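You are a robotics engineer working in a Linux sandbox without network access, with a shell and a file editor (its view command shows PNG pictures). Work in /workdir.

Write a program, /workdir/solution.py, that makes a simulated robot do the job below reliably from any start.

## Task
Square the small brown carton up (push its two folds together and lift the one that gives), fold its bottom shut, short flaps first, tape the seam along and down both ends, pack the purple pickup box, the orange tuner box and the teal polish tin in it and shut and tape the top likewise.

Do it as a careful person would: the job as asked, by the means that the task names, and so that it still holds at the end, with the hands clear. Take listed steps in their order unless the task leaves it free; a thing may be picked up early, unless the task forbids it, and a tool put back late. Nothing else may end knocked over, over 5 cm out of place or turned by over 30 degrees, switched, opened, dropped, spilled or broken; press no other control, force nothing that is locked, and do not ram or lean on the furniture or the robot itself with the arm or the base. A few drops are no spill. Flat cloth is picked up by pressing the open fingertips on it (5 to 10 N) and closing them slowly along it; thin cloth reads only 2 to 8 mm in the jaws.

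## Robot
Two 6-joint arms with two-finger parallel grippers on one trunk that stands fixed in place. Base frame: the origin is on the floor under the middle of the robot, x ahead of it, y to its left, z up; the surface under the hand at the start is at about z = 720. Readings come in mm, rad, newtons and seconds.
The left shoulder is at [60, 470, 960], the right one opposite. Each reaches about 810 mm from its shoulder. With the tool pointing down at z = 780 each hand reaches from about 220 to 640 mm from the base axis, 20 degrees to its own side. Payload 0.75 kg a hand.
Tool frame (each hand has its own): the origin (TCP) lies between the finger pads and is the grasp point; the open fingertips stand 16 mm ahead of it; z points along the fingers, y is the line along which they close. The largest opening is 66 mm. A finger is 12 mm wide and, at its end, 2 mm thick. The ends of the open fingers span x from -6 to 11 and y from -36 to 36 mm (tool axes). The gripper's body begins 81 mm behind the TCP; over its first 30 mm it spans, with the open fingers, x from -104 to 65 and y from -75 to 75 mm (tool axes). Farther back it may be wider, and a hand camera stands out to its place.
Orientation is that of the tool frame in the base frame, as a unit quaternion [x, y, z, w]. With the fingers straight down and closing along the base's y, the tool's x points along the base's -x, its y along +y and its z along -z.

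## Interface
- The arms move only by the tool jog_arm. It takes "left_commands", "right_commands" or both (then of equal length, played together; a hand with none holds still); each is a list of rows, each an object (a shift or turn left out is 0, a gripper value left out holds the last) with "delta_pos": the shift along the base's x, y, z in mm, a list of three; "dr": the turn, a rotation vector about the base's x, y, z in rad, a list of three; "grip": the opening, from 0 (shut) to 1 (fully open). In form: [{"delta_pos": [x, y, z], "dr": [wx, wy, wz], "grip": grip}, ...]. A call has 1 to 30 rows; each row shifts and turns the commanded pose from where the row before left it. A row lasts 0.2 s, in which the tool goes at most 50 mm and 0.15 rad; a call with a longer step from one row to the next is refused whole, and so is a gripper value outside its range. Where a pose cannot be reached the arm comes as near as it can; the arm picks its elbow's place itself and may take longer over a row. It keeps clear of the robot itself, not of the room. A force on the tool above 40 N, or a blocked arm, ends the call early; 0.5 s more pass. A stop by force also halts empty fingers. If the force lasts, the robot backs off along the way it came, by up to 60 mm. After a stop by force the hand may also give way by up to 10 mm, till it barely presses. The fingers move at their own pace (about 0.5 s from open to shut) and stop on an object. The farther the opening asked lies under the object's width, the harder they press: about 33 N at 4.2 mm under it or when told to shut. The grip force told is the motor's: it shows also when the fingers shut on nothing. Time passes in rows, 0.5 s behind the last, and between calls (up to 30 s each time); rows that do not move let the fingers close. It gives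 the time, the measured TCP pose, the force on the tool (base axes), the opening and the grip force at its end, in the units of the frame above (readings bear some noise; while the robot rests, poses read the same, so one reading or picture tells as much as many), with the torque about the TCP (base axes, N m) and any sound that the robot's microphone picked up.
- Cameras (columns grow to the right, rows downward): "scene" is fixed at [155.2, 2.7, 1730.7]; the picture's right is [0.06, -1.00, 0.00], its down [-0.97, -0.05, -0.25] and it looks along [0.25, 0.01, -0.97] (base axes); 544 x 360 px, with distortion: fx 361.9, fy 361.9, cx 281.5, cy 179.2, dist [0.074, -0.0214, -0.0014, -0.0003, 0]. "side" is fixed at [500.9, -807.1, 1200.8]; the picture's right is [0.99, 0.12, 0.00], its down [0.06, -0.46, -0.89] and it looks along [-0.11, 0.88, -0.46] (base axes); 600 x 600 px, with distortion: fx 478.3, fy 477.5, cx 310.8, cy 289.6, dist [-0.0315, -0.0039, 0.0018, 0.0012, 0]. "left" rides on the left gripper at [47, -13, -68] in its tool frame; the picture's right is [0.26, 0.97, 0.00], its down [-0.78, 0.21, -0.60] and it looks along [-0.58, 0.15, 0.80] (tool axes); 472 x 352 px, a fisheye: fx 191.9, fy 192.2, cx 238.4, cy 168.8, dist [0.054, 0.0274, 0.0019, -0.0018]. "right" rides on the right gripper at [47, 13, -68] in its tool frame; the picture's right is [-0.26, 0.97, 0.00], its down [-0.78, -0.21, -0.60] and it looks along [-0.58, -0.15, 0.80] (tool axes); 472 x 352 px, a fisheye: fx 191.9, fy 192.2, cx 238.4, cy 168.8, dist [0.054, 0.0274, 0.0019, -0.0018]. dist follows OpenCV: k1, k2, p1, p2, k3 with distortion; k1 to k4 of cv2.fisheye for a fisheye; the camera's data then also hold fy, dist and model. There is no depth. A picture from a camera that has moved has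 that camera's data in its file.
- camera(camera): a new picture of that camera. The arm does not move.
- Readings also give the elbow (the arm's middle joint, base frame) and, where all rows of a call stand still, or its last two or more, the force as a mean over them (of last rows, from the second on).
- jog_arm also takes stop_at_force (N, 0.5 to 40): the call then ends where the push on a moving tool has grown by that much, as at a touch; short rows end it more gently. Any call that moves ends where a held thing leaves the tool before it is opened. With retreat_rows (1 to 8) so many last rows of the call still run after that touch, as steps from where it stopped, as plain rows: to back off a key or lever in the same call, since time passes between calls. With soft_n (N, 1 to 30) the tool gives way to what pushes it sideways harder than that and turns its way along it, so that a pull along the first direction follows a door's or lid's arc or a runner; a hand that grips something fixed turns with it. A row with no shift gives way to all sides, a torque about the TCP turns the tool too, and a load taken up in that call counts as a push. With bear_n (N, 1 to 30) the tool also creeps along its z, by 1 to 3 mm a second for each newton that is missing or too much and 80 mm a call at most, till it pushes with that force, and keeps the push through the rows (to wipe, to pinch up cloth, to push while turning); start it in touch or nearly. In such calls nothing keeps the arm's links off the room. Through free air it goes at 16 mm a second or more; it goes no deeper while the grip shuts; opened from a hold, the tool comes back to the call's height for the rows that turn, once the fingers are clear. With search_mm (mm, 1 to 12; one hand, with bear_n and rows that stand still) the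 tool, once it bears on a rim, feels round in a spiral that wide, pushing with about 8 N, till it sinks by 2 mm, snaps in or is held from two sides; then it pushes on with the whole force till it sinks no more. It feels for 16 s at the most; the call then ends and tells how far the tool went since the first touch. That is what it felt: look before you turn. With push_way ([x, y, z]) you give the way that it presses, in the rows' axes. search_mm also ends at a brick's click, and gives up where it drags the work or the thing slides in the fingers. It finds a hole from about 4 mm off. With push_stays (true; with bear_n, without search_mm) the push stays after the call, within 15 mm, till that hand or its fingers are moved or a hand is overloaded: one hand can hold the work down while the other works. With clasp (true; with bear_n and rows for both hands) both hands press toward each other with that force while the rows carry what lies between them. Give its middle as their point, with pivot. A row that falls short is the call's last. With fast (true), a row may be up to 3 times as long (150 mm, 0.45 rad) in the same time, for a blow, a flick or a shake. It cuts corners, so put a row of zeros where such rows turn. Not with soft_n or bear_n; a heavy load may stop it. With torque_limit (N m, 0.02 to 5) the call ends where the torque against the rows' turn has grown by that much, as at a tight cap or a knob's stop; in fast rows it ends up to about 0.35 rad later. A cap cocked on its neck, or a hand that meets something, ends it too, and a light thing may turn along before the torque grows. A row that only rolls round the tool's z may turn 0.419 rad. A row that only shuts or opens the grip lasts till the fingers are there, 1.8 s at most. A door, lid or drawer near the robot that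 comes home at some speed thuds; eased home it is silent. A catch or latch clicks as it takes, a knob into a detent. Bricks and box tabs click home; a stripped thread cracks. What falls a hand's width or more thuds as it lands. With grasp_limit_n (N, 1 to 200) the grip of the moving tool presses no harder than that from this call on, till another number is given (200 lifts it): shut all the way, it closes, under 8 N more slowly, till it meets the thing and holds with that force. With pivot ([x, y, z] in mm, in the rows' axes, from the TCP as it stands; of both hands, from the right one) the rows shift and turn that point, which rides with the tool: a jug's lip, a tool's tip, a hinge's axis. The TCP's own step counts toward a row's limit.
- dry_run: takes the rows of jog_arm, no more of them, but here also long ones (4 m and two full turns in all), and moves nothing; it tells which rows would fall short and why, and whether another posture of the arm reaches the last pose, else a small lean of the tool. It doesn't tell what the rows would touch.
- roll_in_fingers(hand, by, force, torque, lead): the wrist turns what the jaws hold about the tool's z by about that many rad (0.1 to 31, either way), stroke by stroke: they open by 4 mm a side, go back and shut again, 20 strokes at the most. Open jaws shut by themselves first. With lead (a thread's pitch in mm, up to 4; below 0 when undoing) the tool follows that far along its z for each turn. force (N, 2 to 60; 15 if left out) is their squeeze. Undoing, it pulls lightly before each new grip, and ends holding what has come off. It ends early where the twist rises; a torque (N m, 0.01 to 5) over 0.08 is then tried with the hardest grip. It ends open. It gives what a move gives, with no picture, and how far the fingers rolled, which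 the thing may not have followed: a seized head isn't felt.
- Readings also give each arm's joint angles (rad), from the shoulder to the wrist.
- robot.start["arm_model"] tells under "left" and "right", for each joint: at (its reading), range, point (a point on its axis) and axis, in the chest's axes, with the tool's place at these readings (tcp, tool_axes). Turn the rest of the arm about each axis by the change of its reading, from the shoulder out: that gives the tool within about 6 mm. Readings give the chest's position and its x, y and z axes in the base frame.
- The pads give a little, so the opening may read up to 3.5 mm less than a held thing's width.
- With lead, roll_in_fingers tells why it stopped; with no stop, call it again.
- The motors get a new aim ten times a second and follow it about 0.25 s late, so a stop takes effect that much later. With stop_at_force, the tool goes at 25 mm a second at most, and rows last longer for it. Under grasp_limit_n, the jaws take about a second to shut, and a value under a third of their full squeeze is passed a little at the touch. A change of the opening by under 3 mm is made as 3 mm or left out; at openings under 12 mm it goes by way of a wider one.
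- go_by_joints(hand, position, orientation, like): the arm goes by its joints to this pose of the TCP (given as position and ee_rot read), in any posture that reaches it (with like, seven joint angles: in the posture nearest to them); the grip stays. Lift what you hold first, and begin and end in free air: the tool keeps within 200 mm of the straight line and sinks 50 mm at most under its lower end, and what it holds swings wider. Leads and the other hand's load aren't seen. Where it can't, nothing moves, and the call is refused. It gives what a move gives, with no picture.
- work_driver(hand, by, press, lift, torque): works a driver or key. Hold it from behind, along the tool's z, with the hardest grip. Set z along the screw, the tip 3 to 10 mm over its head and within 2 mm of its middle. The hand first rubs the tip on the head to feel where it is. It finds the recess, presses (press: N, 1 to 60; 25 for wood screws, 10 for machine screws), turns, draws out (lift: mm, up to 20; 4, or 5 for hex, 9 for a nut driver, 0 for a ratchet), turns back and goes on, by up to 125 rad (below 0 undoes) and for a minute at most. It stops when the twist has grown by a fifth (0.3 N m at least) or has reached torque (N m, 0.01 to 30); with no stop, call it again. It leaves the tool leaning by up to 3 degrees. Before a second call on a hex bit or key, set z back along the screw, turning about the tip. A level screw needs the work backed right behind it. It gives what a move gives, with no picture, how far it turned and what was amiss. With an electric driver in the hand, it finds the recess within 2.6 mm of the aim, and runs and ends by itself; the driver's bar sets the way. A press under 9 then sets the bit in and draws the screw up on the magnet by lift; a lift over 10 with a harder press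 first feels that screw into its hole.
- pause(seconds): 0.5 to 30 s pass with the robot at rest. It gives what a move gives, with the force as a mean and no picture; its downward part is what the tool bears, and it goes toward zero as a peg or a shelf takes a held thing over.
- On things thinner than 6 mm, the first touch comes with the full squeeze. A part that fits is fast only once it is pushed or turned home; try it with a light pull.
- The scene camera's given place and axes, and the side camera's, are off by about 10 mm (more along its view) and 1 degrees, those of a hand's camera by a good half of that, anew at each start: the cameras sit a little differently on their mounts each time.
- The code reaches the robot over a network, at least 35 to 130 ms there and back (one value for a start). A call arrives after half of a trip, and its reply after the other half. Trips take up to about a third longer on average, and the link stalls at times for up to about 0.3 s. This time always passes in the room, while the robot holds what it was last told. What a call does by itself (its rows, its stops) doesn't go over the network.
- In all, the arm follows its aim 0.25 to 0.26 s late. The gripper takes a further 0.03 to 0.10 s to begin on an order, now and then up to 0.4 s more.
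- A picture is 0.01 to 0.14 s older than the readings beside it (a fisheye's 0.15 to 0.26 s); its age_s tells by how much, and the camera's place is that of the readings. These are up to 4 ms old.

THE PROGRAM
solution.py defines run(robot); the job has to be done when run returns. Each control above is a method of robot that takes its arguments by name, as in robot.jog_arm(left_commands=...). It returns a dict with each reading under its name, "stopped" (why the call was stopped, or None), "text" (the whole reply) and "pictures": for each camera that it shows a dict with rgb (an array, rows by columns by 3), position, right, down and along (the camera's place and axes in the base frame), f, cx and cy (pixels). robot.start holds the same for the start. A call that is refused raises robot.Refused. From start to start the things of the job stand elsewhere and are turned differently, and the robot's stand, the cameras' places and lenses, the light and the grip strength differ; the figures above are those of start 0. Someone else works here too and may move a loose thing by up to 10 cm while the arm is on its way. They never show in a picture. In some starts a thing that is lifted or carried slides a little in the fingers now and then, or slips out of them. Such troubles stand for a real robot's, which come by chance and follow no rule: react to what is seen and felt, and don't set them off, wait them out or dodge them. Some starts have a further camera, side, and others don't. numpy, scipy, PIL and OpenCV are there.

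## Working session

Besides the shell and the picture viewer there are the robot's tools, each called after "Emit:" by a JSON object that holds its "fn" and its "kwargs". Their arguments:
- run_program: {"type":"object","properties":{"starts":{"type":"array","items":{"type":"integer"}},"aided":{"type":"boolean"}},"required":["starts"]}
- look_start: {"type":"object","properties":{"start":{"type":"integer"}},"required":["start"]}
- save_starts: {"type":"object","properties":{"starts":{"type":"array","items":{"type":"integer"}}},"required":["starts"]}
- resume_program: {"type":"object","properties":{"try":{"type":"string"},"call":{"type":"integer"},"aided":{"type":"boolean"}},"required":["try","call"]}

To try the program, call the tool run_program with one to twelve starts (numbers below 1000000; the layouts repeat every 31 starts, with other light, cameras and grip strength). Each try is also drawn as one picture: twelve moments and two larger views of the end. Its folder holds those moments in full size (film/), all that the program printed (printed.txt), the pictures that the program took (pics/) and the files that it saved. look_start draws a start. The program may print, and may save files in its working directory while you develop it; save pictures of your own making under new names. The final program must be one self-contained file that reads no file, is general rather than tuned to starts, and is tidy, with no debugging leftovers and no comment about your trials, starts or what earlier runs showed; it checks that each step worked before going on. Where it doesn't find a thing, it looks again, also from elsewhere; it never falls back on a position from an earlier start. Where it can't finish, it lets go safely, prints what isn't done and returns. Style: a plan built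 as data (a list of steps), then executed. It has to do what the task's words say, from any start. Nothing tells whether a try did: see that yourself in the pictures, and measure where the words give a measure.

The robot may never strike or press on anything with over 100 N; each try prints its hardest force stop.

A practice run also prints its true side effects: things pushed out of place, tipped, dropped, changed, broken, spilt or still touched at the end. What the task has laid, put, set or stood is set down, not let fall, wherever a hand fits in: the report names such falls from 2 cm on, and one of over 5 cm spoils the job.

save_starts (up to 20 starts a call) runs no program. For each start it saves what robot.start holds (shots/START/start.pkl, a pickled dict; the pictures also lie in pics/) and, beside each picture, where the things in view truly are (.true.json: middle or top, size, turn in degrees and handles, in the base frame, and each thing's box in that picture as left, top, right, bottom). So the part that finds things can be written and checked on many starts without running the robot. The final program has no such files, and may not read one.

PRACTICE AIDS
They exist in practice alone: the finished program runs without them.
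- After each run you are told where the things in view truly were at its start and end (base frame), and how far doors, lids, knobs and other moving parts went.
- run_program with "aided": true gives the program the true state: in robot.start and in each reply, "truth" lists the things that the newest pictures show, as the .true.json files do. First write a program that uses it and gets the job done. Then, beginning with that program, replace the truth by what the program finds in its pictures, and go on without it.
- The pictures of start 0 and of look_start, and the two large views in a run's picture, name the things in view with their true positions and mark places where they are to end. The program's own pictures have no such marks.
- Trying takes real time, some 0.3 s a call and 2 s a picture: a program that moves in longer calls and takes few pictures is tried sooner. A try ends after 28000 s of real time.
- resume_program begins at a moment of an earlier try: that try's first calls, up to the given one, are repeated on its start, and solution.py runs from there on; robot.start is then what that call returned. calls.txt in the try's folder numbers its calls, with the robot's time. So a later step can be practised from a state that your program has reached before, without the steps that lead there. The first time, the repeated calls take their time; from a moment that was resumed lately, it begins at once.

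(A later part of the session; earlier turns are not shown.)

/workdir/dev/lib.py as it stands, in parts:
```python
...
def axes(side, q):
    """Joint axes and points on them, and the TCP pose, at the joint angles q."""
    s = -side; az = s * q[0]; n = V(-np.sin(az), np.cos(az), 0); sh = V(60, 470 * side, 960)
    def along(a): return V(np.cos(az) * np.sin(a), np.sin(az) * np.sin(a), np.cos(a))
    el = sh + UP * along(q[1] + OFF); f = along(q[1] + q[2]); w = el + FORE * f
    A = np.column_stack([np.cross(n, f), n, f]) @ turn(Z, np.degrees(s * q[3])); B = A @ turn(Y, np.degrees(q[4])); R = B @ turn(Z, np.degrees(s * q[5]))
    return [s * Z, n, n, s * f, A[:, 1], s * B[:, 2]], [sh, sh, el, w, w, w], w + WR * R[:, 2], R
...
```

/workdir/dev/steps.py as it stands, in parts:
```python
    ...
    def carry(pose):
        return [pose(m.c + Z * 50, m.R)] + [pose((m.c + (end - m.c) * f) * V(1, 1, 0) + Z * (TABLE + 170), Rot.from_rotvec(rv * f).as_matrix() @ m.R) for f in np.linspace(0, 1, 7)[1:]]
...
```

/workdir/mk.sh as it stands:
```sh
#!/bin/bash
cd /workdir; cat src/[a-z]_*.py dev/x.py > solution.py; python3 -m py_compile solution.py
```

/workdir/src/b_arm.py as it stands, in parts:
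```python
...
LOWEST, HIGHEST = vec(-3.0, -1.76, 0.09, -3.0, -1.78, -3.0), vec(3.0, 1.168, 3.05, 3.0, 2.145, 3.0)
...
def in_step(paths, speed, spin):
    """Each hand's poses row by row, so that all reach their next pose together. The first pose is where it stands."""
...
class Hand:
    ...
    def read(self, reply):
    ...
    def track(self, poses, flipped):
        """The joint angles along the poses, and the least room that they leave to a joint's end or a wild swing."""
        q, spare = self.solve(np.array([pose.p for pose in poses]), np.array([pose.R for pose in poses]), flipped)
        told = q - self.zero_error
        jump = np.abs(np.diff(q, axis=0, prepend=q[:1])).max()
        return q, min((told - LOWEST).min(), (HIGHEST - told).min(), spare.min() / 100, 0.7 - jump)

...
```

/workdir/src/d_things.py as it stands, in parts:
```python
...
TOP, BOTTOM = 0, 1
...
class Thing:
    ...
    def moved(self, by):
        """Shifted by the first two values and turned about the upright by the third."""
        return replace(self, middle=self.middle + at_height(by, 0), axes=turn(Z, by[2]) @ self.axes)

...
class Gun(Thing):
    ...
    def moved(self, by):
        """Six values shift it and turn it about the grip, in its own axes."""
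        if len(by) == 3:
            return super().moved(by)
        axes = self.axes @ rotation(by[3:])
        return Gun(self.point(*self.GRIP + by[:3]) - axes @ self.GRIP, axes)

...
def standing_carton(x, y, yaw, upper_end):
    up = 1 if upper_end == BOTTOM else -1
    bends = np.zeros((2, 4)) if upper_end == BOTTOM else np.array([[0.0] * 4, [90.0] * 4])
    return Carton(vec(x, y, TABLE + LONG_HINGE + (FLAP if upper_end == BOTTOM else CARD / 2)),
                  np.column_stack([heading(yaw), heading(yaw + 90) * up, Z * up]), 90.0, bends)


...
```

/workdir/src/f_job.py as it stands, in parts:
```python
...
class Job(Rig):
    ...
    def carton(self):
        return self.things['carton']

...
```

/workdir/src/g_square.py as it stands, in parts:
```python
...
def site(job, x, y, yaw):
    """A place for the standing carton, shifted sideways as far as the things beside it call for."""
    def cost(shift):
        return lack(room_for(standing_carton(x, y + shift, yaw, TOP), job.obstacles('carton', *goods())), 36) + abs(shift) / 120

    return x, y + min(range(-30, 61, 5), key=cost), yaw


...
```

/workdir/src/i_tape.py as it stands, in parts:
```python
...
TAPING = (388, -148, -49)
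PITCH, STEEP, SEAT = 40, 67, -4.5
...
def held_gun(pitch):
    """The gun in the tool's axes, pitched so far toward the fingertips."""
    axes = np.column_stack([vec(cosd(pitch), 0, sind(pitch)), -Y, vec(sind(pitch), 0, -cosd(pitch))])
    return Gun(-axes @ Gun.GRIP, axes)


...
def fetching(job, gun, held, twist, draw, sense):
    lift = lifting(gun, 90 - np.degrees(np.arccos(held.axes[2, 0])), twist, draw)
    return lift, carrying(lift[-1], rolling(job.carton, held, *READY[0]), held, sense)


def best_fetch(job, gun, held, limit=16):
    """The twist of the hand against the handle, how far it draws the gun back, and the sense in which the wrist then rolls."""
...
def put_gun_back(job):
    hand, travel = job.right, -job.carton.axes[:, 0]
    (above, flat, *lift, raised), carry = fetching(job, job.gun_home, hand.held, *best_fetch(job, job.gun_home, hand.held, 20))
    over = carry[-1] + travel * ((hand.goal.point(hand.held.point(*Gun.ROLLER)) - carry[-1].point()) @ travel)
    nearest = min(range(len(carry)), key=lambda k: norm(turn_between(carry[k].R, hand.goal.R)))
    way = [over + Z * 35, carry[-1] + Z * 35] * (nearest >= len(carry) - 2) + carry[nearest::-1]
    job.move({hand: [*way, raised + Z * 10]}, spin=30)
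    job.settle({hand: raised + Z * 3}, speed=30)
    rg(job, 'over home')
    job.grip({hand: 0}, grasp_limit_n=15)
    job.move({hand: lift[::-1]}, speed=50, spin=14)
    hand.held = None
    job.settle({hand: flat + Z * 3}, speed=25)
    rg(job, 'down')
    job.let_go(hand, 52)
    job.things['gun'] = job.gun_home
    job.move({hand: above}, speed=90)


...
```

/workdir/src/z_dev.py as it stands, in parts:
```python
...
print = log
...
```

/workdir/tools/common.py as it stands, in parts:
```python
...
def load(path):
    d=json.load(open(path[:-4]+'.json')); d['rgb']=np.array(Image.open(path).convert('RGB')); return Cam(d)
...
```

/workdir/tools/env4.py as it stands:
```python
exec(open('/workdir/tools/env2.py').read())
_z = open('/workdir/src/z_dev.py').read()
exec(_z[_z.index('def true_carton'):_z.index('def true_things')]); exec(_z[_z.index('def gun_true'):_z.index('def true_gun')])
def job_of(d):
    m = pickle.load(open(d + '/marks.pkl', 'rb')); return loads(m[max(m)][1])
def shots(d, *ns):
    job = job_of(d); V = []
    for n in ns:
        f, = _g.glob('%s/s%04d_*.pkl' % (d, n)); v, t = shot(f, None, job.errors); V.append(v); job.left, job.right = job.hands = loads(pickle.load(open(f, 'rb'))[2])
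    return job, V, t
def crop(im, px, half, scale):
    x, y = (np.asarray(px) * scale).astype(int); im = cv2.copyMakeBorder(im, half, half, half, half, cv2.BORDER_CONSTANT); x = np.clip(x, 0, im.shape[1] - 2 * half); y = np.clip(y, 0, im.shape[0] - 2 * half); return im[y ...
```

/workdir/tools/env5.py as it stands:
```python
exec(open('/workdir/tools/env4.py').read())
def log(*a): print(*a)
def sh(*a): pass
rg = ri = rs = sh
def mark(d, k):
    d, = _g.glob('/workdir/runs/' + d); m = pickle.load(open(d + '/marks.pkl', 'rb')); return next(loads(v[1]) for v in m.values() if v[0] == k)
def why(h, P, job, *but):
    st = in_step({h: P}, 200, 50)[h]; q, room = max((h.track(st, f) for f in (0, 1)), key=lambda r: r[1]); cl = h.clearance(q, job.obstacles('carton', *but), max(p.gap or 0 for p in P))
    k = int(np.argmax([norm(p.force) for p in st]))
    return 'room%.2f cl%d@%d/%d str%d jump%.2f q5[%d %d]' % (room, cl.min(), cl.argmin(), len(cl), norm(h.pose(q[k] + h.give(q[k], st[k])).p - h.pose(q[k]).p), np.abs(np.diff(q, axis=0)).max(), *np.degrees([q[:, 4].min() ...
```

```bash
cd /workdir && ./mk.sh && grep -n "^LOWEST\|^HIGHEST" src/b_arm.py; cat tools/marks.py; cat > tools/t_back.py <<'E'
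exec(open('/workdir/tools/env5.py').read())
job = mark('082_start37', 5); job.things['carton'] = standing_carton(*site(job, *TAPING), BOTTOM); h = job.right; g = job.gun_home; print(g.middle, g.yaw)
for p in (-12, -6, 0, 6, 14, 22):
    held = held_gun(PITCH).moved([20, -3, 3, 0, p, 0]); o = [p]
    for lim in (20, 50):
        c = best_fetch(job, g, held, lim); lift, carry = fetching(job, g, held, *c); path = lift + carry
        q, room = h.track(in_step({h: path}, 200, 50)[h], False); m = np.minimum(q - LOWEST, HIGHEST - q); k, j = np.unravel_index(m.argmin(), m.shape)
        o += [c, 'room %.2f j%d@%d/%d' % (room, j + 1, k, len(q))]
    over = [carry[-1] + Z * 35, carry[-1] + Z * 35 - job.carton.axes[:, 0] * 55, carry[-1] + Z * 35 - job.carton.axes[:, 0] * 350]
    print(*o, [round(h.track([x], False)[1], 2) for x in over])
E
python3 tools/t_back.py
```

```text
7:LOWEST, HIGHEST = vec(-3.0, -1.76, 0.09, -3.0, -1.78, -3.0), vec(3.0, 1.168, 3.05, 3.0, 2.145, 3.0)
exec(open('/workdir/tools/env5.py').read())
def latest(step=1):
    out = {}
    for D in sorted(_g.glob('/workdir/runs/*/marks.pkl')):
        d = D.split('/')[-2]
        if int(d[:3]) < 66 or not _g.glob('/workdir/runs/%s/s001*' % d): continue
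        try: out[int(d.split('start')[1]) % 31] = (d, mark(d, step))
        except Exception as e: pass
    return dict(sorted(out.items()))
[ 387.2 -370.4  749. ] 3.65349978825993Traceback (most recent call last):
  File "/workdir/tools/t_back.py", line 9, in <module>
    over = [carry[-1] + Z * 35, carry[-1] + Z * 35 - job.carton.axes[:, 0] * 55, carry[-1] + Z * 35 - job.carton.axes[:, 0] * 350]
                                ~~~~~~~~~~~~~~~~~~~^~~~~~~~~~~~~~~~~~~~~~~~~~~~
TypeError: unsupported operand type(s) for -: 'Pose' and 'float'
```

```bash
cd /workdir && sed -i 's/carry\[-1\] + Z \* 35 - job/carry[-1] + Z * 35 + -job/g' tools/t_back.py && python3 tools/t_back.py
```

```text
[ 387.2 -370.4  749. ] 3.65349978825993
-12 (-20, 90, -1) room 0.03 j5@18/37 (-26, 90, -1) room 0.06 j5@17/31 [np.float64(0.7), np.float64(0.7), np.float64(0.7)]
-6 (-14, 90, -1) room 0.07 j5@18/37 (-14, 90, -1) room 0.07 j5@18/37 [np.float64(0.7), np.float64(0.7), np.float64(0.7)]
0 (-14, 60, -1) room 0.07 j6@12/36 (-14, 60, -1) room 0.07 j6@12/36 [np.float64(0.67), np.float64(0.7), np.float64(0.7)]
6 (-16, 0, -1) room 0.07 j5@19/37 (-16, 0, -1) room 0.07 j5@19/37 [np.float64(0.47), np.float64(0.7), np.float64(0.7)]
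14 (0, 0, -1) room -0.08 j6@13/37 (0, 0, -1) room -0.08 j6@13/37 [np.float64(0.2), np.float64(0.43), np.float64(0.7)]
22 (0, 0, -1) room -0.29 j6@12/36 (0, 0, -1) room -0.29 j6@12/36 [np.float64(-0.06), np.float64(0.16), np.float64(0.48)]
```

```bash
cd /workdir && grep -hE "over home| down R" runs/082_*/log.txt | sed -E 's/^[0-9]+ //; s/ C\[.*//; s/R\[[^]]* (-?[0-9]+)\]/z\1/; s/over home/O/; s/ L-?[0-9]+ t-?[0-9]+ y-?[0-9]+//' | paste - - | cut -c1-170; echo; for s in 39 40 44 52 49 45; do awk '/ down R/{p=1} p&&/look gun/{print $0; p=0}' runs/082_start$s/log.txt | sed -E 's/.*look gun //' | paste -sd'|'; done; grep -c slid runs/082_*/log.txt | paste -sd' ' | sed 's/runs.082_start//g; s/.log.txt//g'
```

```text
O z-156 in [18 1 -2] [-1 -9 -1] e[0 -1 0] f[2 1 8] o22	down z-145 in [11 1 -2] [0 -41 1] e[0 -2 -1] f[4 -7 15] o22
O z-157 in [14 1 -1] [1 -3 -1] e[0 0 -2] f[4 -3 -1] o22	down z-145 in [7 4 -2] [0 -41 -1] e[1 -1 -1] f[3 -3 3] o22
O z-156 in [14 1 5] [4 0 -5] e[0 0 -3] f[-3 3 0] o22	down z-147 in [8 5 0] [1 -40 -1] e[0 0 -1] f[1 -2 -1] o22
O z-86 in [19 0 -1] [0 -4 -1] e[0 1 1] f[4 -5 2] o22	down z-76 in [12 4 -2] [0 -41 -1] e[0 1 -1] f[2 -1 -1] o22
O z-155 in [25 1 3] [1 -12 0] e[1 1 -1] f[1 -4 -2] o22	down z-145 in [21 1 -3] [0 -41 0] e[0 0 0] f[4 -3 5] o22
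O z-87 in [20 1 5] [0 -8 -1] e[0 0 0] f[3 -4 2] o22	down z-75 in [17 1 -2] [0 -42 0] e[1 0 -1] f[1 -1 1] o22
O z-87 in [23 2 8] [3 -8 -3] e[0 -1 0] f[-2 2 2] o22	down z-78 in [21 1 0] [0 -41 0] e[0 0 0] f[2 -2 1] o22
O z-156 in [16 3 3] [1 -7 -1] e[-1 0 -1] f[3 -3 -3] o22	down z-145 in [13 5 -3] [0 -42 -1] e[0 -1 0] f[0 -1 3] o22
O z-156 in [14 3 7] [-3 1 -1] e[1 0 -1] f[3 -4 -4] o22	down z-145 in [10 5 -1] [1 -42 -1] e[0 -1 -1] f[2 -2 0] o22
O z-158 in [11 4 7] [1 1 -2] e[0 0 -1] f[2 -4 -2] o22	down z-148 in [10 5 2] [1 -40 -1] e[-1 0 0] f[2 -2 -2] o22
O z-155 in [17 3 -4] [0 -2 -1] e[0 1 -1] f[4 -3 1] o22	down z-145 in [9 5 -3] [-1 -41 0] e[0 -1 0] f[-1 3 -2] o22
O z-155 in [17 3 -1] [1 1 -1] e[0 -1 -1] f[-4 4 -1] o22	down z-146 in [12 5 -1] [-1 -41 -1] e[0 -1 -1] f[2 -2 -2] o22
O z-86 in [18 4 -2] [1 1 -1] e[1 0 0] f[2 -1 3] o22	down z-76 in [10 5 -2] [-1 -41 -1] e[1 0 -1] f[6 -3 11] o22
O z-157 in [13 4 2] [1 0 -1] e[0 0 -1] f[3 -4 1] o22	down z-144 in [10 4 -1] [0 -41 0] e[-3 -1 0] f[0 0 -4] o22
O z-155 in [12 3 -5] [0 -5 -2] e[0 0 0] f[2 -4 1] o22	down z-145 in [4 3 -2] [0 -41 -1] e[0 1 -1] f[6 -3 10] o22
O z-158 in [7 3 1] [1 0 -2] e[0 1 1] f[3 -3 3] o22	down z-144 in [4 3 -2] [0 -42 -1] e[1 0 0] f[2 -2 -1] o22
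O z-89 in [9 3 -1] [1 -1 -2] e[0 0 0] f[0 1 4] o22	down z-76 in [6 3 -2] [0 -41 -1] e[1 0 -1] f[4 -4 5] o22
O z-156 in [19 -5 1] [4 2 -5] e[0 0 0] f[0 1 2] o22	down z-145 in [11 -3 -1] [2 -41 0] e[1 -1 -1] f[3 -2 0] o22
O z-86 in [20 -6 0] [1 -3 -1] e[-2 -3 -3] f[0 0 2] o22	down z-76 in [14 -4 -1] [1 -41 1] e[1 1 -2] f[0 -1 -3] o22
O z-85 in [19 -5 -4] [0 -9 -1] e[0 0 -1] f[2 -2 4] o22	down z-76 in [12 -4 -2] [0 -41 0] e[1 -2 -1] f[5 -5 14] o22

m0.63 n277 err [-1 2 1]|m0.62 n279 err [-2 2 0]|m0.61 n277 err [-2 2 1]
m0.69 n227 err [-5 1 0]|m0.69 n280 err [-5 1 0]|m0.70 n281 err [-5 2 0]
m0.70 n364 err [0 1 1]|m0.71 n365 err [0 1 1]|m0.70 n360 err [0 1 1]
m0.68 n258 err [-3 2 0]|m0.69 n255 err [-3 1 0]|m0.68 n257 err [-3 2 0]
m0.71 n137 err [-3 1 0]|m0.69 n136 err [-3 0 1]|m0.62 n209 err [-3 2 0]

35:2 37:2 39:1 40:1 41:3 42:2 44:1 45:2 46:2 47:3 49:1 52:2
```

```bash
cd /workdir && cat src/j_pack.py
```

```text
# ---------------------------------------------------------------------------------------------------------------------
# Turning the carton over and packing it
# ---------------------------------------------------------------------------------------------------------------------
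TURNING, PACKING = (385, -125, -70), (412, -200, -52)
AXLE, FLOOR = 60, TABLE + 2 * CARD
SLOTS = {'purple box': 54, 'orange box': -54, 'tin': 0}


def clasping(carton, stance, height, angle, back, push):
    """The left tip, on which the carton turns, and the right fingers, which turn it by its other end wall."""
    along, middle = carton.axes[:, 0], at_height(carton.middle, TABLE + height)
    half = along * (LONG / 2 + CARD + back)
    driver = turn(along, angle) @ aim(carton.yaw + 180, 90 - 12 * cosd(angle), 180)
    return (Pose.touching(middle - half + Z * 8, aim(carton.yaw + stance[0], stance[1]), TIP_HIGH, 0, along * push),
            Pose.touching(middle + half, driver, TIP, 40, -along * push))


def turning(carton, stance):
    start = 2 * LONG_HINGE + FLAP - AXLE
    return [clasping(carton, stance, *stage) for stage in (
        (start + 60, 0, 45, 0), (start, 0, 25, 0), (start, 0, 4, 0), (start, 0, 0, 13),
        *((180, angle, 0, 13) for angle in range(0, 181, 15)),
        (AXLE + 35, 180, 0, 13), (AXLE, 180, 0, 13), (AXLE, 180, 0, 1), (AXLE + 4, 180, 30, 0), (AXLE + 150, 180, 45, 0))]


def turn_over(job):
    def stance_for(carton):
        return min(((round(job.effort(job.both(turning(carton, stance)), 'carton'), 1), stance)
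                    for stance in product((-15, -25, 0, 15), (54, 48, 60))), key=lambda found: found[0])

    def site_cost(place):
        carton = standing_carton(*place, BOTTOM)
        return (job.effort(job.both(turning(carton, (-15, 54))), 'carton') + lack(room_for(carton, job.obstacles('carton')), 36)
                + job.effort({hand: [cornering(carton, hand, 52, 45)] for hand in job.hands}, 'carton')
                + norm(np.subtract(place, TURNING) / (400, 400, 100)))

    if job.carton.upper_end == TOP:
        return
    least, place = descend(site_cost, TURNING, (24, 24, 8))
    log('  turning at', place, '%.2f' % least)
    bring(job, *place)
    stance = stance_for(job.carton)[1]
    for hand, path in job.both(turning(job.carton, stance)).items():
        job.reach(hand, path, 'carton')
    carton = job.check('carton', *job.hands)
    _, ready, near, clasped, lifted, *rolls, low, down, eased, back, clear = turning(carton, stance)
    job.settle(job.both([ready]))
    job.move(job.both([near, clasped]), speed=25)
    sh(job, 'clasped %s' % (stance,), *job.hands)
    job.move(job.both([lifted]), speed=50)
    sh(job, 'lifted', *job.hands)
    for k in range(0, 12, 4):
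        job.move(job.both(rolls[k:k + 4]), spin=28)
        sh(job, 'rolled', *job.hands)
    job.move(job.both([low]), speed=50)
    sh(job, 'low', *job.hands)
    job.move(job.both([down]), speed=20)
    sh(job, 'down', *job.hands)
    job.move(job.both([eased]), speed=30)
    sh(job, 'eased', *job.hands)
    job.move(job.both([back, clear]), speed=70)
    job.things['carton'] = standing_carton(*carton.middle[:2], carton.yaw, TOP)
    job.see('carton')


def astride(thing, side, tilt, ahead=0, depth=8):
    """Open fingers across a box or a tin, with the tool tilted along it or so far to the side of that."""
    return Pose(thing.middle + heading(thing.yaw + side) * ahead + Z * (thing.size[2] / 2 - depth), aim(thing.yaw + side, tilt), JAWS)


def leaning(grip, lean):
    return grip.turned(np.cross(grip.R[:, 1], Z), lean, grip.p - Z * 8)


def holding(held, thing):
    """The hand's pose that brings the thing in it to this place."""
    R = thing.axes @ held.axes.T
    return Pose(thing.middle - R @ held.middle, R)


def sides_of(thing):
    return range(0, 360, 20 if isinstance(thing, Tin) else 180)


def packing_grip(thing, side):
    """The hand has to keep to the carton's far wall, so it takes a box off its middle."""
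    return astride(thing, side, 20, -5 if isinstance(thing, Tin) else 20, -1)


def stowing(carton, held, grip, along):
    """From the grip into the carton, so far along it. Near an end the hand leans, to stay clear of the short flap."""
    far, lean = heading(carton.yaw + 90), 20 * np.sign(along) * (abs(along) > 30)
    end = Pose(carton.middle + carton.axes[:, 0] * along + far * 26, turn(far, -lean) @ aim(carton.yaw + 90, 20))
    end = end + Z * (FLOOR - held.carried(end).boxes()[0].corners()[:, 2].min())
    inward, high = carton.axes[:, 0] * -lean * 0.6, TABLE + 255
    return [replace(grip, p=at_height(grip.p, high), gap=None), replace(end, p=at_height(end.p + inward, high)),
            end + (Z * 60 + inward), end]


def carrying_effort(job, hand, name, grip, path):
    """The cost of taking the thing by the grip and going along the path."""
    return (strain(hand, [grip.back(65), grip, *path], job.obstacles(name, 'carton', *(other for other in SLOTS if packed(job, other))))[0]
            + lack(hand.clearance(hand.joints_near(grip, hand.joints)[None], [hull_of(job.carton)])[0], 25))


def hull_of(carton):
    return Box(carton.middle + Z * FLAP / 2, carton.axes, vec(LONG, SHORT, 2 * LONG_HINGE + FLAP) + 2 * CARD)


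def best_packing(job, name, thing):
    """The least cost at which the right hand packs the thing from where it is, and the side from which it grips."""
    def cost(side):
        grip = packing_grip(thing, side)
        return carrying_effort(job, job.right, name, grip, stowing(job.carton, thing.within(grip), grip, SLOTS[name]))

    outward = azimuth(thing.middle - job.right.shoulder) - thing.yaw
    side = min(sides_of(thing), key=lambda side: abs(wrap(side - outward)))
    return cost(side), side


def pick(job, hand, name, gripping, force, lean=0):
    """Take a box or the tin, after a last look with the hand's own camera. Leaning pads bring it into line with them."""
    job.check(name, hand)
    job.look(name, job.views(hand, fixed=()))
    thing = job.things[name]
    level = gripping(thing)
    grip = leaning(level, lean)
    job.settle({hand: grip.back(32)}, within=1.5, speed=70)
    job.move({hand: grip}, speed=40)
    ri(job, 'astride', hand, name)
    if hand.miss[2] > 7:
        raise Trouble(f'a finger has landed on the {name}')
    job.grasp(hand, name, thing.size[1] - 6, thing.size[1] + 4, force)
    held, hand.source = job.things.pop(name).within(hand.at), hand.at
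    hand.held = replace(held, middle=held.middle * (1, 0, 1), axes=thing.within(level).axes)
    ri(job, 'held', hand, name)


def set_down(job, hand, name, end, gap):
    job.settle({hand: end + Z * 12}, speed=60)
    ri(job, 'low', hand, name)
    if not job.touch(hand, -Z, 12):
        raise Trouble(f'the {name} does not touch down')
    job.shift({hand: -Z * 3}, speed=15)
    ri(job, 'down', hand, name)
    job.things[name] = hand.held.carried(hand.at).laid()
    job.let_go(hand, gap)
    ri(job, 'open', hand, name)


def pass_on(job, name):
    """The left hand sets the thing on a free spot of the table, turned as the right hand needs it."""
    def placed(x, y, yaw):
        return thing.placed(vec(x, y, 0), yaw).laid()

    def path(grip, held, goal):
        return [replace(grip + Z * 62, gap=None), holding(held, goal) + Z * 75, holding(held, goal)]

    def spot_cost(values):
        goal = placed(*values)
        return (best_packing(job, name, goal)[0] + carrying_effort(job, hand, name, astride(goal, 180, 0), [])
                + lack(room_for(goal, [PLATE, hull_of(job.carton), *job.obstacles(name, 'carton')]), 25))

    def cost(choice):
        yaw, side, tilt, lean = choice
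        level = astride(thing, side, tilt)
        grip, goal = leaning(level, lean), placed(x, y, yaw)
        return (carrying_effort(job, hand, name, grip, path(grip, thing.within(level), goal))
                + abs(tilt) / 200 + abs(lean) / 30 + abs(wrap(yaw - thing.yaw)) / 3000)

    hand, thing = job.left, job.things[name]
    least, (x, y, yaw) = minimise(spot_cost, range(250, 440, 45), range(-60, 100, 35), (50, 75))
    yaws, leans = (range(0, 360, 60), [0]) if isinstance(thing, Tin) else ((yaw, yaw + 180), (0, 6, -6, 12, -12))
    yaw, side, tilt, lean = choice = min(product(yaws, sides_of(thing), (0, 12, -12, 24, -24), leans), key=cost)
    log('  spot', np.round([x, y, yaw]), choice[1:], '%.2f %.2f' % (least, cost(choice)))
    level = astride(thing, side, tilt)
    grip = leaning(level, lean)
    job.reach(hand, [grip.back(65), grip, *path(grip, thing.within(level), placed(x, y, yaw))], name, 'carton')
    pick(job, hand, name, lambda thing: astride(thing, side, tilt), 14, lean)
    *over, end = path(hand.goal, hand.held, placed(x, y, yaw))
    job.move({hand: over}, speed=120)
    set_down(job, hand, name, end, JAWS)
    job.shift({hand: Z * 60}, speed=90)
    job.find_again(name)


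def packed(job, name):
    return hull_of(job.carton).distance(job.things[name].middle) < -15


def free_slot(job, name):
    """How far along the carton the thing is to go: the boxes to the ends, the tin midway between them."""
    boxes = [job.things[other] for other in SLOTS if SLOTS[other] and other != name]
    return SLOTS[name] or np.mean([(box.middle - job.carton.middle) @ job.carton.axes[:, 0] for box in boxes])


def pack(job, name):
    hand = job.right
    if packed(job, name):
        return
    bring(job, *PACKING)
    if best_packing(job, name, job.find_again(name))[0] > 0.9:
        pass_on(job, name)
    thing, along = job.things[name], free_slot(job, name)
    side = best_packing(job, name, thing)[1]
    grip = packing_grip(thing, side)
    job.reach(hand, [grip.back(65), grip, *stowing(job.carton, thing.within(grip), grip, along)], 'carton', *SLOTS)
    pick(job, hand, name, lambda thing: packing_grip(thing, side), 200)
    high, over, inside, end = stowing(job.carton, hand.held, hand.goal, along)
    job.move({hand: [high, over]}, speed=120)
    job.settle({hand: over + -Z * 20})
    ri(job, 'over', hand, name)
    job.move({hand: inside}, speed=60)
    set_down(job, hand, name, end, min(JAWS, thing.size[1] + 12))
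    job.move({hand: [inside, over]}, speed=70)
    job.things[name].middle[2] += FLOOR - TABLE
    job.see('carton')
    job.see(name)
    if not packed(job, name):
        raise Trouble(f'the {name} is not in the carton')
```

```bash
cd /workdir && F='s/ C\[[^]]*\] d-?[0-9]+.*//; s/ tilt / t/; s/ dy.*//'; for s in 39 44; do echo "## $s"; sed -n '/== 8 /,/== 9 /p' runs/082_start$s/log.txt | grep -vE "look cart|near|shoved" | sed -E "$F" | cut -c1-130 | head -20; done; echo "## 45";  sed -n '/== 8 /,$p' runs/082_start45/log.txt | grep -vE "look cart|near|shoved" | sed -E "$F" | cut -c1-150 | awk '/== 9/{skip=1} /== 10/{skip=0} !skip' | head -62
```

```text
## 39
505 == 8 pack the purple box t1033
524  look purple m0.74 n32 err [-3 1 0]
524  spot [295 10 230] (0, 0, 0) 0.00 0.13
530  look purple m0.72 n99 err [-2 1 0]
532  look purple m0.70 n91 err [-3 1 0]
536 astride l e[-2 -2 0] f[0 0 2] o66 in [3 5 12] C [-230 260] z [729.0, 769.0] t0
537 held l e[-2 -2 0] f[-2 2 6] o55 in [3 3 12] C [-230 259] z [729.0, 769.0] t0
541 low l e[-2 -1 -2] f[2 -4 -4] o55 in [4 -1 12] C [-240 32] z [730.0, 771.0] t1
544 down l e[-1 -1 4] f[-2 5 2] o55 in [5 -1 12] C [-242 31] z [720.0, 763.0] t3
545 open l e[-1 -2 4] f[-1 1 0] o66 in [5 -2 13] C [-242 30] z [720.0, 760.0] t0
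552  look purple m0.72 n88 err [-1 -2 2]
557  look purple m0.74 n146 err [-1 -2 1]
559  look purple m0.52 n90 err [-3 -2 0]
563 astride r e[0 0 2] f[-1 -2 1] o66 in [23 -2 16] C [-242 30] z [720.0, 760.0] t0
564 held r e[0 1 2] f[-2 -4 3] o54 in [24 -1 16] C [-242 30] z [720.0, 760.0] t0
567 over r e[0 0 0] f[2 2 -3] o54 in [26 1 15] C [49 3] z [905.0, 963.0] t20
570 low r e[1 1 0] f[-2 -2 -2] o54 in [27 2 15] C [60 4] z [740.0, 796.0] t19
573 down r e[2 3 8] f[-1 -1 -5] o54 in [26 1 14] C [59 10] z [740.0, 797.0] t19
574 open r e[2 4 9] f[1 -1 -2] o66 in [36 5 35] C [64 10] z [727.0, 767.0] t0
580  look purple m0.84 n32 err [0 2 0]
## 44
521 == 8 pack the purple box t996
540  look purple m0.71 n39 err [-2 1 0]
540  spot [295 10 50] (0, 0, 0) 0.00 0.14
545  look purple m0.82 n99 err [-3 0 1]
547  look purple m0.84 n78 err [-2 -2 0]
551 astride l e[-3 3 -1] f[-1 1 0] o66 in [0 -5 11] C [-325 187] z [729.0, 769.0] t0
552 held l e[-2 2 -1] f[-1 2 4] o54 in [0 -2 11] C [-326 185] z [729.0, 769.0] t0
555 low l e[1 -2 1] f[-2 3 -2] o54 in [0 2 10] C [-234 23] z [733.0, 773.0] t0
558 down l e[3 -3 3] f[-2 5 3] o54 in [-1 2 11] C [-228 25] z [720.0, 760.0] t0
559 open l e[4 -3 3] f[-2 3 1] o66 in [0 2 10] C [-228 25] z [720.0, 760.0] t0
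565  look purple m0.73 n52 err [-1 -2 1]
570  look purple m0.74 n109 err [0 -2 1]
572  look purple m0.68 n97 err [-2 -2 1]
575 astride r e[0 0 0] f[-1 -3 1] o66 in [22 0 14] C [-228 25] z [720.0, 760.0] t0
576 held r e[0 0 0] f[-1 -3 2] o54 in [23 0 14] C [-228 25] z [720.0, 760.0] t0
579 over r e[0 2 -1] f[0 0 -2] o54 in [25 3 11] C [46 5] z [908.0, 965.0] t20
582 low r e[0 0 0] f[-2 -3 -3] o54 in [26 2 10] C [61 3] z [741.0, 798.0] t20
589 down r e[5 5 11] f[-2 -2 -1] o54 in [27 2 10] C [55 18] z [744.0, 800.0] t18
590 open r e[7 6 12] f[-1 -2 0] o66 in [37 9 34] C [57 17] z [727.0, 767.0] t0
596  look purple m0.73 n40 err [1 -1 1]
## 45
428 == 8 pack the purple box t822
437  ! stopped in row 1 (left hand): the held thing left the tool; the commanded pose is now the measured one 
448  look purple m0.79 n42 err [2 0 0]
448  spot [295 10 50] (0, 0, 0) 0.00 0.14
453  look purple m0.82 n98 err [1 0 0]
455  look purple m0.80 n76 err [0 -1 0]
459 astride l e[-1 -1 0] f[0 0 1] o66 in [-2 0 13] C [-374 287] z [729.0, 769.0] t0
460 held l e[-1 0 0] f[1 -1 5] o54 in [-2 0 12] C [-374 287] z [729.0, 769.0] t0
464 low l e[-1 0 -2] f[1 -3 -5] o54 in [-1 3 13] C [-238 27] z [727.0, 771.0] t2
467 down l e[2 -4 3] f[-3 8 8] o54 in [-1 2 13] C [-235 27] z [720.0, 762.0] t2
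468 open l e[3 -4 3] f[1 -2 0] o66 in [-1 3 14] C [-235 27] z [720.0, 760.0] t0
474  look purple m0.67 n65 err [1 -1 2]
479  look purple m0.70 n128 err [2 0 0]
481  look purple m0.61 n93 err [1 0 0]
484 astride r e[2 0 -2] f[-2 -4 2] o66 in [27 3 11] C [-236 26] z [720.0, 760.0] t0
485 held r e[2 1 -2] f[-3 -2 4] o54 in [28 1 10] C [-235 27] z [720.0, 760.0] t0
486  ! stopped in row 5 (right hand): the held thing left the tool; the commanded pose is now the measured one 
486 pack the purple box: stopped in row 5 (right hand): the held thing left the tool; the commanded pose is now the measured one
486 TROUBLE [('pack', 2311), ('move', 359), ('send', 354)] 
491  l e[0 -8 7] f[0 0 1] r e[0 0 0] f[1 2 0] o0
500  look purple m0.69 n64 err [1 0 3]
505  look purple m0.67 n124 err [2 0 1]
507  look purple m0.65 n90 err [2 1 0]
511 astride r e[0 -1 1] f[-1 -3 1] o66 in [27 1 13] C [-234 30] z [720.0, 760.0] t0
512 held r e[0 0 1] f[-3 -4 4] o54 in [27 0 13] C [-233 30] z [720.0, 760.0] t0
516 over r e[0 1 1] f[2 4 -3] o54 in [25 3 12] C [46 5] z [908.0, 964.0] t19
519 low r e[0 0 0] f[-3 -1 -2] o54 in [25 3 12] C [59 4] z [740.0, 796.0] t19
522 down r e[4 4 2] f[-2 -1 4] o54 in [25 2 12] C [58 15] z [731.0, 790.0] t19
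523 open r e[5 4 2] f[-3 -3 4] o66 in [31 2 26] C [65 17] z [727.0, 768.0] t0
529  look purple m0.80 n35 err [0 -1 0]
587 == 10 pack the tin t1030
591  look tin m0.76 n41 err [1 -1 0]
591  spot [295 45 0] (0, 0, 0) 0.00 0.00
596  look tin m0.73 n89 err [1 -1 0]
598  look tin m0.60 n80 err [1 -1 0]
602 astride l e[-3 1 0] f[-1 0 1] o66 in [-2 -1 17] C [-200 211] z [729.0, 779.0] t0
603 held l e[-5 2 -3] f[1 1 3] o50 in [-4 0 14] C [-202 212] z [729.0, 779.0] t0
607 low l e[-2 3 -4] f[3 -4 -4] o50 in [-3 2 15] C [-268 44] z [726.0, 777.0] t1
610 down l e[-1 3 4] f[-2 3 -1] o50 in [-3 1 15] C [-272 45] z [720.0, 772.0] t2
611 open l e[0 2 6] f[-1 2 0] o66 in [-2 2 18] C [-272 45] z [720.0, 770.0] t0
617  look tin m0.68 n51 err [2 -1 0]
622  look tin m0.51 n105 err [4 -1 0]
624  look tin m0.53 n65 err [1 0 0]
628 astride r e[-1 0 -1] f[-1 -3 1] o66 in [3 1 25] C [-272 45] z [720.0, 770.0] t0
629 held r e[0 0 -1] f[-1 -3 2] o50 in [4 1 25] C [-272 45] z [720.0, 770.0] t0
630  ! stopped in row 8 (right hand): the held thing left the tool; the commanded pose is now the measured one 
630 pack the tin: stopped in row 8 (right hand): the held thing left the tool; the commanded pose is now the measured one
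630 TROUBLE [('pack', 2311), ('move', 359), ('send', 354)] [(523, 'purple pickup box'), (581, 'orange tuner box')]
635  l e[3 -7 4] f[0 -1 1] r e[0 0 0] f[-1 0 1] o0
644  look tin m0.56 n73 err [2 -1 0]
644  spot [295 45 0] (160, 0, 0) 0.00 0.00
649  look tin m0.10 n85 err [41 69 0]
649 pack the tin: the tin has moved
649 TROUBLE [('pack', 2304), ('pass_on', 2280), ('pick', 2224), ('check', 1311)] [(523, 'purple pickup box'), (581, 'orange tuner box'), (645, 'teal p
654  l e[3 -3 -2] f[-1 2 0] r e[-2 5 8] f[1 -1 0]
663  look tin m0.52 n86 err [1 -1 0]
663  spot [295 45 0] (180, 0, 0) 0.00 0.00
669  look tin m0.61 n122 err [2 -2 0]
671  look tin m0.44 n80 err [2 -2 0]
675 astride l e[3 0 4] f[1 -1 1] o66 in [-5 -1 21] C [-237 -42] z [720.0, 770.0] t0
676 held l e[2 1 1] f[-1 1 3] o50 in [-4 -1 19] C [-238 -41] z [720.0, 770.0] t0
680 low l e[2 1 -1] f[0 0 1] o50 in [-3 -2 18] C [-264 46] z [732.0, 782.0] t0
```

```bash
cd /workdir && F='s/ C\[[^]]*\] d-?[0-9]+.*//; s/ tilt / t/; s/ dy.*//'; sed -n '/^680 low/,$p' runs/082_start45/log.txt | grep -vE "look cart|near|shoved" | sed -E "$F" | cut -c1-130 | head -24; echo; for s in 39 40 44 45 49 52; do grep -E "^[0-9]+ (held|over|low|down) r" runs/082_start$s/log.txt | sed -E "$F" | sed -E 's/^[0-9]+ //; s/ r e\[[^]]* (-?[0-9]+)\] f\[[^]]* (-?[0-9]+)\] o[0-9]+/ e\1 f\2/; s/ z \[([0-9]+)[^]]*\]/ z\1/; s/held.* in (\[[^]]*\]).*/\nH\1/; s/ in \[[^]]*\]//; s/^over.*//' | paste -sd' ' | sed 's/ H/\nH/g' | grep . | sed "s/^/$s /"; done; grep -n "def gripper_parts" -A14 src/b_arm.py; grep -n "def goods" -A8 src/d_things.py
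```

```text
680 low l e[2 1 -1] f[0 0 1] o50 in [-3 -2 18] C [-264 46] z [732.0, 782.0] t0
683 down l e[-2 1 5] f[-1 3 -2] o50 in [-3 -1 18] C [-267 45] z [721.0, 773.0] t1
684 open l e[-2 1 6] f[-1 1 -1] o66 in [-5 -2 21] C [-268 44] z [720.0, 770.0] t0
691  look tin m0.55 n67 err [2 0 0]
696  look tin m0.49 n104 err [3 0 0]
698  look tin m0.51 n64 err [1 0 0]
701 astride r e[0 0 -2] f[-1 -3 1] o66 in [4 0 24] C [-268 44] z [720.0, 770.0] t0
702 held r e[1 1 -2] f[-2 -3 3] o50 in [4 0 24] C [-268 45] z [720.0, 770.0] t0
705 over r e[0 0 -2] f[3 3 0] o50 in [2 2 23] C [57 29] z [895.0, 967.0] t20
709  ! stopped in row 1 (right hand): the force on the tool passed its limit at 49 N (the readings are from after the 
709 pack the tin: stopped in row 1 (right hand): the force on the tool passed its limit at 49 N (the readings are from after the s
709 TROUBLE [('pack', 2315), ('set_down', 2241), ('settle', 380), ('move', 359)] [(523, 'purple pickup box'), (581, 'orange tuner 
714  l e[5 -6 6] f[0 0 1] r e[0 0 0] f[-2 -1 3] o51
718 low r e[0 0 -1] f[-1 -4 0] o51 in [5 1 14] C [-267 41] z [735.0, 795.0] t10
721 down r e[3 3 5] f[-1 -4 0] o51 in [5 1 14] C [-269 48] z [721.0, 781.0] t10
722 open r e[2 3 5] f[0 1 1] o66 in [10 2 18] C [-269 45] z [720.0, 770.0] t0
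724 FAILED Trouble('gave up') [] [(523, 'purple pickup box'), (581, 'orange tuner box'), (645, 'teal polish tin'), (646, 'teal pol
729  l e[11 -6 6] f[0 1 0] r e[4 6 9] f[1 -1 1]

39 low e-1 f-3 down e-1 f2 down e2 f1 down e0 f1 
39 H[24 -1 16]  low e0 f-2 C [60 4] z740 t19 down e8 f-5 C [59 10] z740 t19 
39 H[22 -1 15]  low e1 f-1 C [-62 8] z740 t21 down e3 f-1 C [-59 13] z733 t20 
39 H[1 -2 28]  low e-3 f-3 C [-2 26] z736 t1 down e3 f6 C [-1 28] z723 t1
40 low e0 f-2 down e-1 f1 down e-1 f2 down e1 f2 
40 H[29 2 12]  low e-1 f-1 C [60 6] z736 t20 down e9 f-2 C [56 17] z738 t18 
40 H[30 2 13]  low e0 f-1 C [-64 4] z737 t20 down e2 f0 C [-62 10] z731 t19 
40 H[5 2 27]  low e-4 f-2 C [-4 27] z733 t1 down e3 f9 C [-2 27] z723 t0
44 low e-2 f-2 down e-2 f6 down e1 f1 down e-1 f1 
44 H[23 0 14]  low e0 f-3 C [61 3] z741 t20 down e11 f-1 C [55 18] z744 t18 
44 H[24 0 20]  low e-1 f-1 C [-64 7] z735 t20 down e1 f1 C [-64 11] z727 t21 
44 H[-2 0 27]  low e-2 f-1 C [-6 28] z738 t0 down e3 f6 C [-5 34] z723 t1
45 low e1 f-2 down e5 f0 down e2 f1 down e6 f16 
45 H[28 1 10] 
45 H[27 0 13]  low e0 f-2 C [59 4] z740 t19 down e2 f4 C [58 15] z731 t19 
45 H[29 2 17]  low e1 f0 C [-66 5] z736 t21 down e4 f-2 C [-65 10] z728 t21 
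45 H[4 1 25] 
45 H[4 0 24]  low e-1 f0 C [-267 41] z735 t10 down e5 f0 C [-269 48] z721 t10
49 low e1 f-4 down e1 f1 down e2 f8 down e0 f1 
49 H[28 0 17] 
49 H[24 -1 13]  low e-1 f-2 C [60 9] z740 t20 down e2 f3 C [54 17] z732 t18 
49 H[24 0 13]  low e-1 f-1 C [-63 7] z738 t21 down e3 f1 C [-60 15] z732 t20 
49 H[4 0 27]  low e0 f0 C [-2 32] z741 t0 down e3 f5 C [-3 34] z723 t0
52 low e-1 f-1 down e0 f1 down e3 f3 down e1 f1 
52 H[24 1 16]  low e0 f-1 C [62 2] z737 t21 down e8 f-5 C [59 7] z737 t20 
52 H[22 1 17]  low e0 f-1 C [-61 7] z739 t18 down e3 f2 C [-58 12] z729 t17 
52 H[2 4 28]  low e0 f0 C [2 30] z738 t0 down e4 f5 C [3 30] z723 t2
73:def gripper_parts(gap, side):
74-    """Corner points, in the tool's axes, of the fingers, the rail, the two cameras and the motor."""
75-    def block(xs, ys, zs):
76-        return list(product(xs, ys, zs))
77-
78-    fingers = [sum((block((2.5 - w, 2.5 + w), (s * gap / 2, s * (gap / 2 + t)), [z])
79-                    for z, w, t in ((16, 6.5, 2), (-17, 17, 12), (-50, 28, 22), (-81, 28, 30))), []) for s in (1, -1)]
80-    mount = [(x, y, z) for x, z in ((-101, -96), (-63, -113), (-111, -117), (-73, -140), (-30, -140)) for y in (-22, 22)]
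81-    return [np.array(part, float) for part in (
82-        *fingers, block((-35, 35), (-75, -25, 25, 75), (-81, -111)), mount,
83-        block((29, 65), (-13 * side - 18, -13 * side + 18), (-50, -86)), block((-32, 32), (-35, 35), (-125, -170)))]
84-
85-
86-class Hand:
87-    holds = held = source = None
241:def goods():
242-    def on_board(kind, size, colour):
243-        return kind(vec(0, 0, TABLE + 9 + size[2] / 2), np.eye(3), vec(*size), colour)
244-
245-    return {'purple box': on_board(Block, (100, 55, 40), 'purple'), 'orange box': on_board(Block, (95, 50, 45), 'orange'),
246-            'tin': on_board(Tin, (52, 52, 50), 'grey')}
247-
248-
249-def outline_of(things, eye):
```

```bash
cd /workdir && grep -E "^[0-9]+ [a-z ]+: stopped in.*left the tool|FAILED.*left the tool" runs/0[5-8]*/log.txt | sed -E 's/runs.//; s/.log.txt//; s/: the held.*//' | cut -c1-110; grep -E "look (orange|purple)" runs/082_start45/log.txt | tail -3; sed -n '/^9[78][0-9] /p' runs/082_start49/log.txt | cut -c1-170 | head; tail -12 runs/082_start49/log.txt | cut -c1-170; grep -n "def faces" -A22 src/d_things.py; grep -n "^LONG\|^SHORT\|^CARD" src/*.py
```

```text
067_start0:196 FAILED Trouble('stopped in row 1 (left hand)
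079_start34:401 tape the bottom: stopped in row 15 (right hand)
079_start43:364 tape the bottom: stopped in row 8 (right hand)
080_start43:574 pack the tin: stopped in row 5 (right hand)
082_start45:486 pack the purple box: stopped in row 5 (right hand)
082_start45:630 pack the tin: stopped in row 8 (right hand)
082_start49:583 pack the purple box: stopped in row 5 (right hand)
082_start49:989 tape the top: stopped in row 14 (right hand)
565  look orange m0.41 n87 err [1 1 1]
587  look orange m0.89 n9 err [1 1 0]
587  look orange m0.60 n30 err [84 -103 4]
973  look gun m0.62 n209 err [-3 2 0]
977  look gun m0.65 n103 err [0 -3 1]
983 grasped 1 1/30 R[-412 -66 -76] L90 t57 y0 in [0 3 -1] [0 -41 -1] e[0 1 1] f[-2 2 0] o22 C[389 -142] d-52 
986 raised R[-410 -66 -89] L10 t20 y-25 in [4 2 1] [1 1 -1] e[0 0 0] f[-3 5 -4] o22 C[389 -142] d-52 
989  ! stopped in row 14 (right hand): the held thing left the tool; the commanded pose is now the measured one heard: thud
989 tape the top: stopped in row 14 (right hand): the held thing left the tool; the commanded pose is now the measured one
989 TROUBLE [('tape', 2092), ('take_gun', 1915), ('move', 359), ('send', 354)] [(620, 'purple pickup box'), (680, 'orange tuner box'), (753, 'purple pickup box'), (753, '
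1000  stripe scene [48 53 56 61 65 66 69 72 72 72 75 78]
1004  stripe left [2 3 2 0 1 3 4 4 2 2 11 71]
1007  stripe right [83 84 85 85 84 85 84 84 84 85 85 86]
1014  look carton m0.59 n93 err [-1 0 0] th0 [0 0 0 0] C[389 -142 772] d-52 th87 B[90 0 0 0]
1017 near l e[1 0 0] f[-2 2 1] o39 r e[1 -3 -1] f[-2 -2 2] o40 C[389 -142 772] d-52 th87 B[90 0 0 0]
1018 shoved l e[-2 -2 0] f[1 -1 -2] o39 r e[1 -3 -1] f[-3 -5 3] o41 C[386 -103 772] d-48 th87 B[90 0 0 0]
1024  look carton m0.55 n144 err [1 -1 0] th1 [0 0 0 0] C[386 -103 772] d-49 th87 B[90 0 0 0]
1041 tape the top: the gun is not to be seen
1041 TROUBLE [('tape', 2091), ('find_again', 1335), ('find', 1330)] [(620, 'purple pickup box'), (680, 'orange tuner box'), (753, 'purple pickup box'), (753, 'orange tune
1046  l e[-1 0 -7] f[2 0 1] r e[0 -3 0] f[2 3 0] C[386 -103 772] d-49 th87 B[90 0 0 0]
1048 FAILED Trouble('gave up') [] [(620, 'purple pickup box'), (680, 'orange tuner box'), (753, 'purple pickup box'), (753, 'orange tuner box'), (753, 'teal polish tin'),
1053  l e[2 1 -10] f[-1 -1 1] r e[0 1 7] f[3 0 2] C[386 -103 772] d-49 th87 B[90 0 0 0]
184:    def faces(self):
185-        """The four walls, then the flaps of the top and the bottom; the first side of a flap is its hinge."""
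186-        corners, down = [self.at(*c) for c in ((-1, -1), (1, -1), (1, 1), (-1, 1))], self.axes[:, 2]
187-        walls, flaps = [], {-1: [], 1: []}
188-        for k in range(4):
189-            along = unit(corners[(k + 1) % 4] - corners[k])
190-            out = np.cross(along, down)
191-            a, b = corners[k] + (out - along) * CARD / 2, corners[(k + 1) % 4] + (out + along) * CARD / 2
192-            half = down * (SHORT_HINGE if k % 2 else LONG_HINGE)
193-            walls.append([a - half, b - half, b + half, a + half])
194-            for end, bend in zip((-1, 1), self.bends[:, k]):
195-                leaf = FLAP * (down * end * cosd(bend) - out * sind(bend))
196-                c, d = a + along * 4 + half * end, b - along * 4 + half * end
197-                flaps[end].append([c, d, d + leaf, c + leaf])
198-        return np.array(walls + flaps[-1] + flaps[1])
199-
200-    def hinge(self, wall, end=None):
201-        """The middle of a flap's hinge, at the upper end unless another is named, and the way out through its wall."""
202-        faces = self.faces()
203-        a, b, _, c = faces[wall]
204-        return faces[4 + 4 * (self.upper_end if end is None else end) + wall, :2].mean(0), unit(np.cross(b - a, c - a))
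205-
206-    def sheared(self, shear):
src/d_things.py:6:LONG, SHORT, FLAP, CARD = 210.0, 140.0, 70.0, 3.5
src/d_things.py:7:LONG_HINGE, SHORT_HINGE = 50.5, 47.0
```

```bash
cd /workdir && ls runs/082_start49/s09[89]* runs/082_start49/s10[34]* | xargs -n1 basename | paste -sd' '; cat > tools/raw.py <<'E'
"""raw.py RUN n... : the saved pictures side by side"""
import sys, glob, pickle, numpy as np, cv2
ims = []
for n in sys.argv[2:]:
    f, = glob.glob('/workdir/runs/%s/s%04d_*.pkl' % (sys.argv[1], int(n))); p, t, _ = pickle.load(open(f, 'rb')); im = p['rgb']; ims.append(cv2.resize(im, (im.shape[1] * 400 // im.shape[0], 400)))
    for k, v in t.items():
        if 'gun' in k: print(n, k, v['centre'], v['yaw'], v['tilt'], v.get('foot_top_z'), 'seen at', v['n'])
cv2.imwrite('/workdir/view/m.png', np.hstack(ims)[..., ::-1])
E
python3 tools/raw.py 082_start49 991 992 1043 1044
```

```text
s0991_scene.pkl s0992_side.pkl s0993_left.pkl s0994_right.pkl s0998_scene.pkl s0999_side.pkl s1031_left.pkl s1034_left.pkl s1038_right.pkl s1041_right.pkl s1043_scene.pkl s1044_side.pkl s1045_left.pkl s1046_right.pkl
991 red tape gun [579.0, -452.0, 747.0] 137.0 176 [707.0, 788.0] seen at 991
992 red tape gun [579.0, -452.0, 747.0] 137.0 176 [707.0, 788.0] seen at 992
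1043 red tape gun [579.0, -452.0, 747.0] 137.0 176 [707.0, 788.0] seen at 1021
1044 red tape gun [579.0, -452.0, 747.0] 137.0 176 [707.0, 788.0] seen at 1021
```

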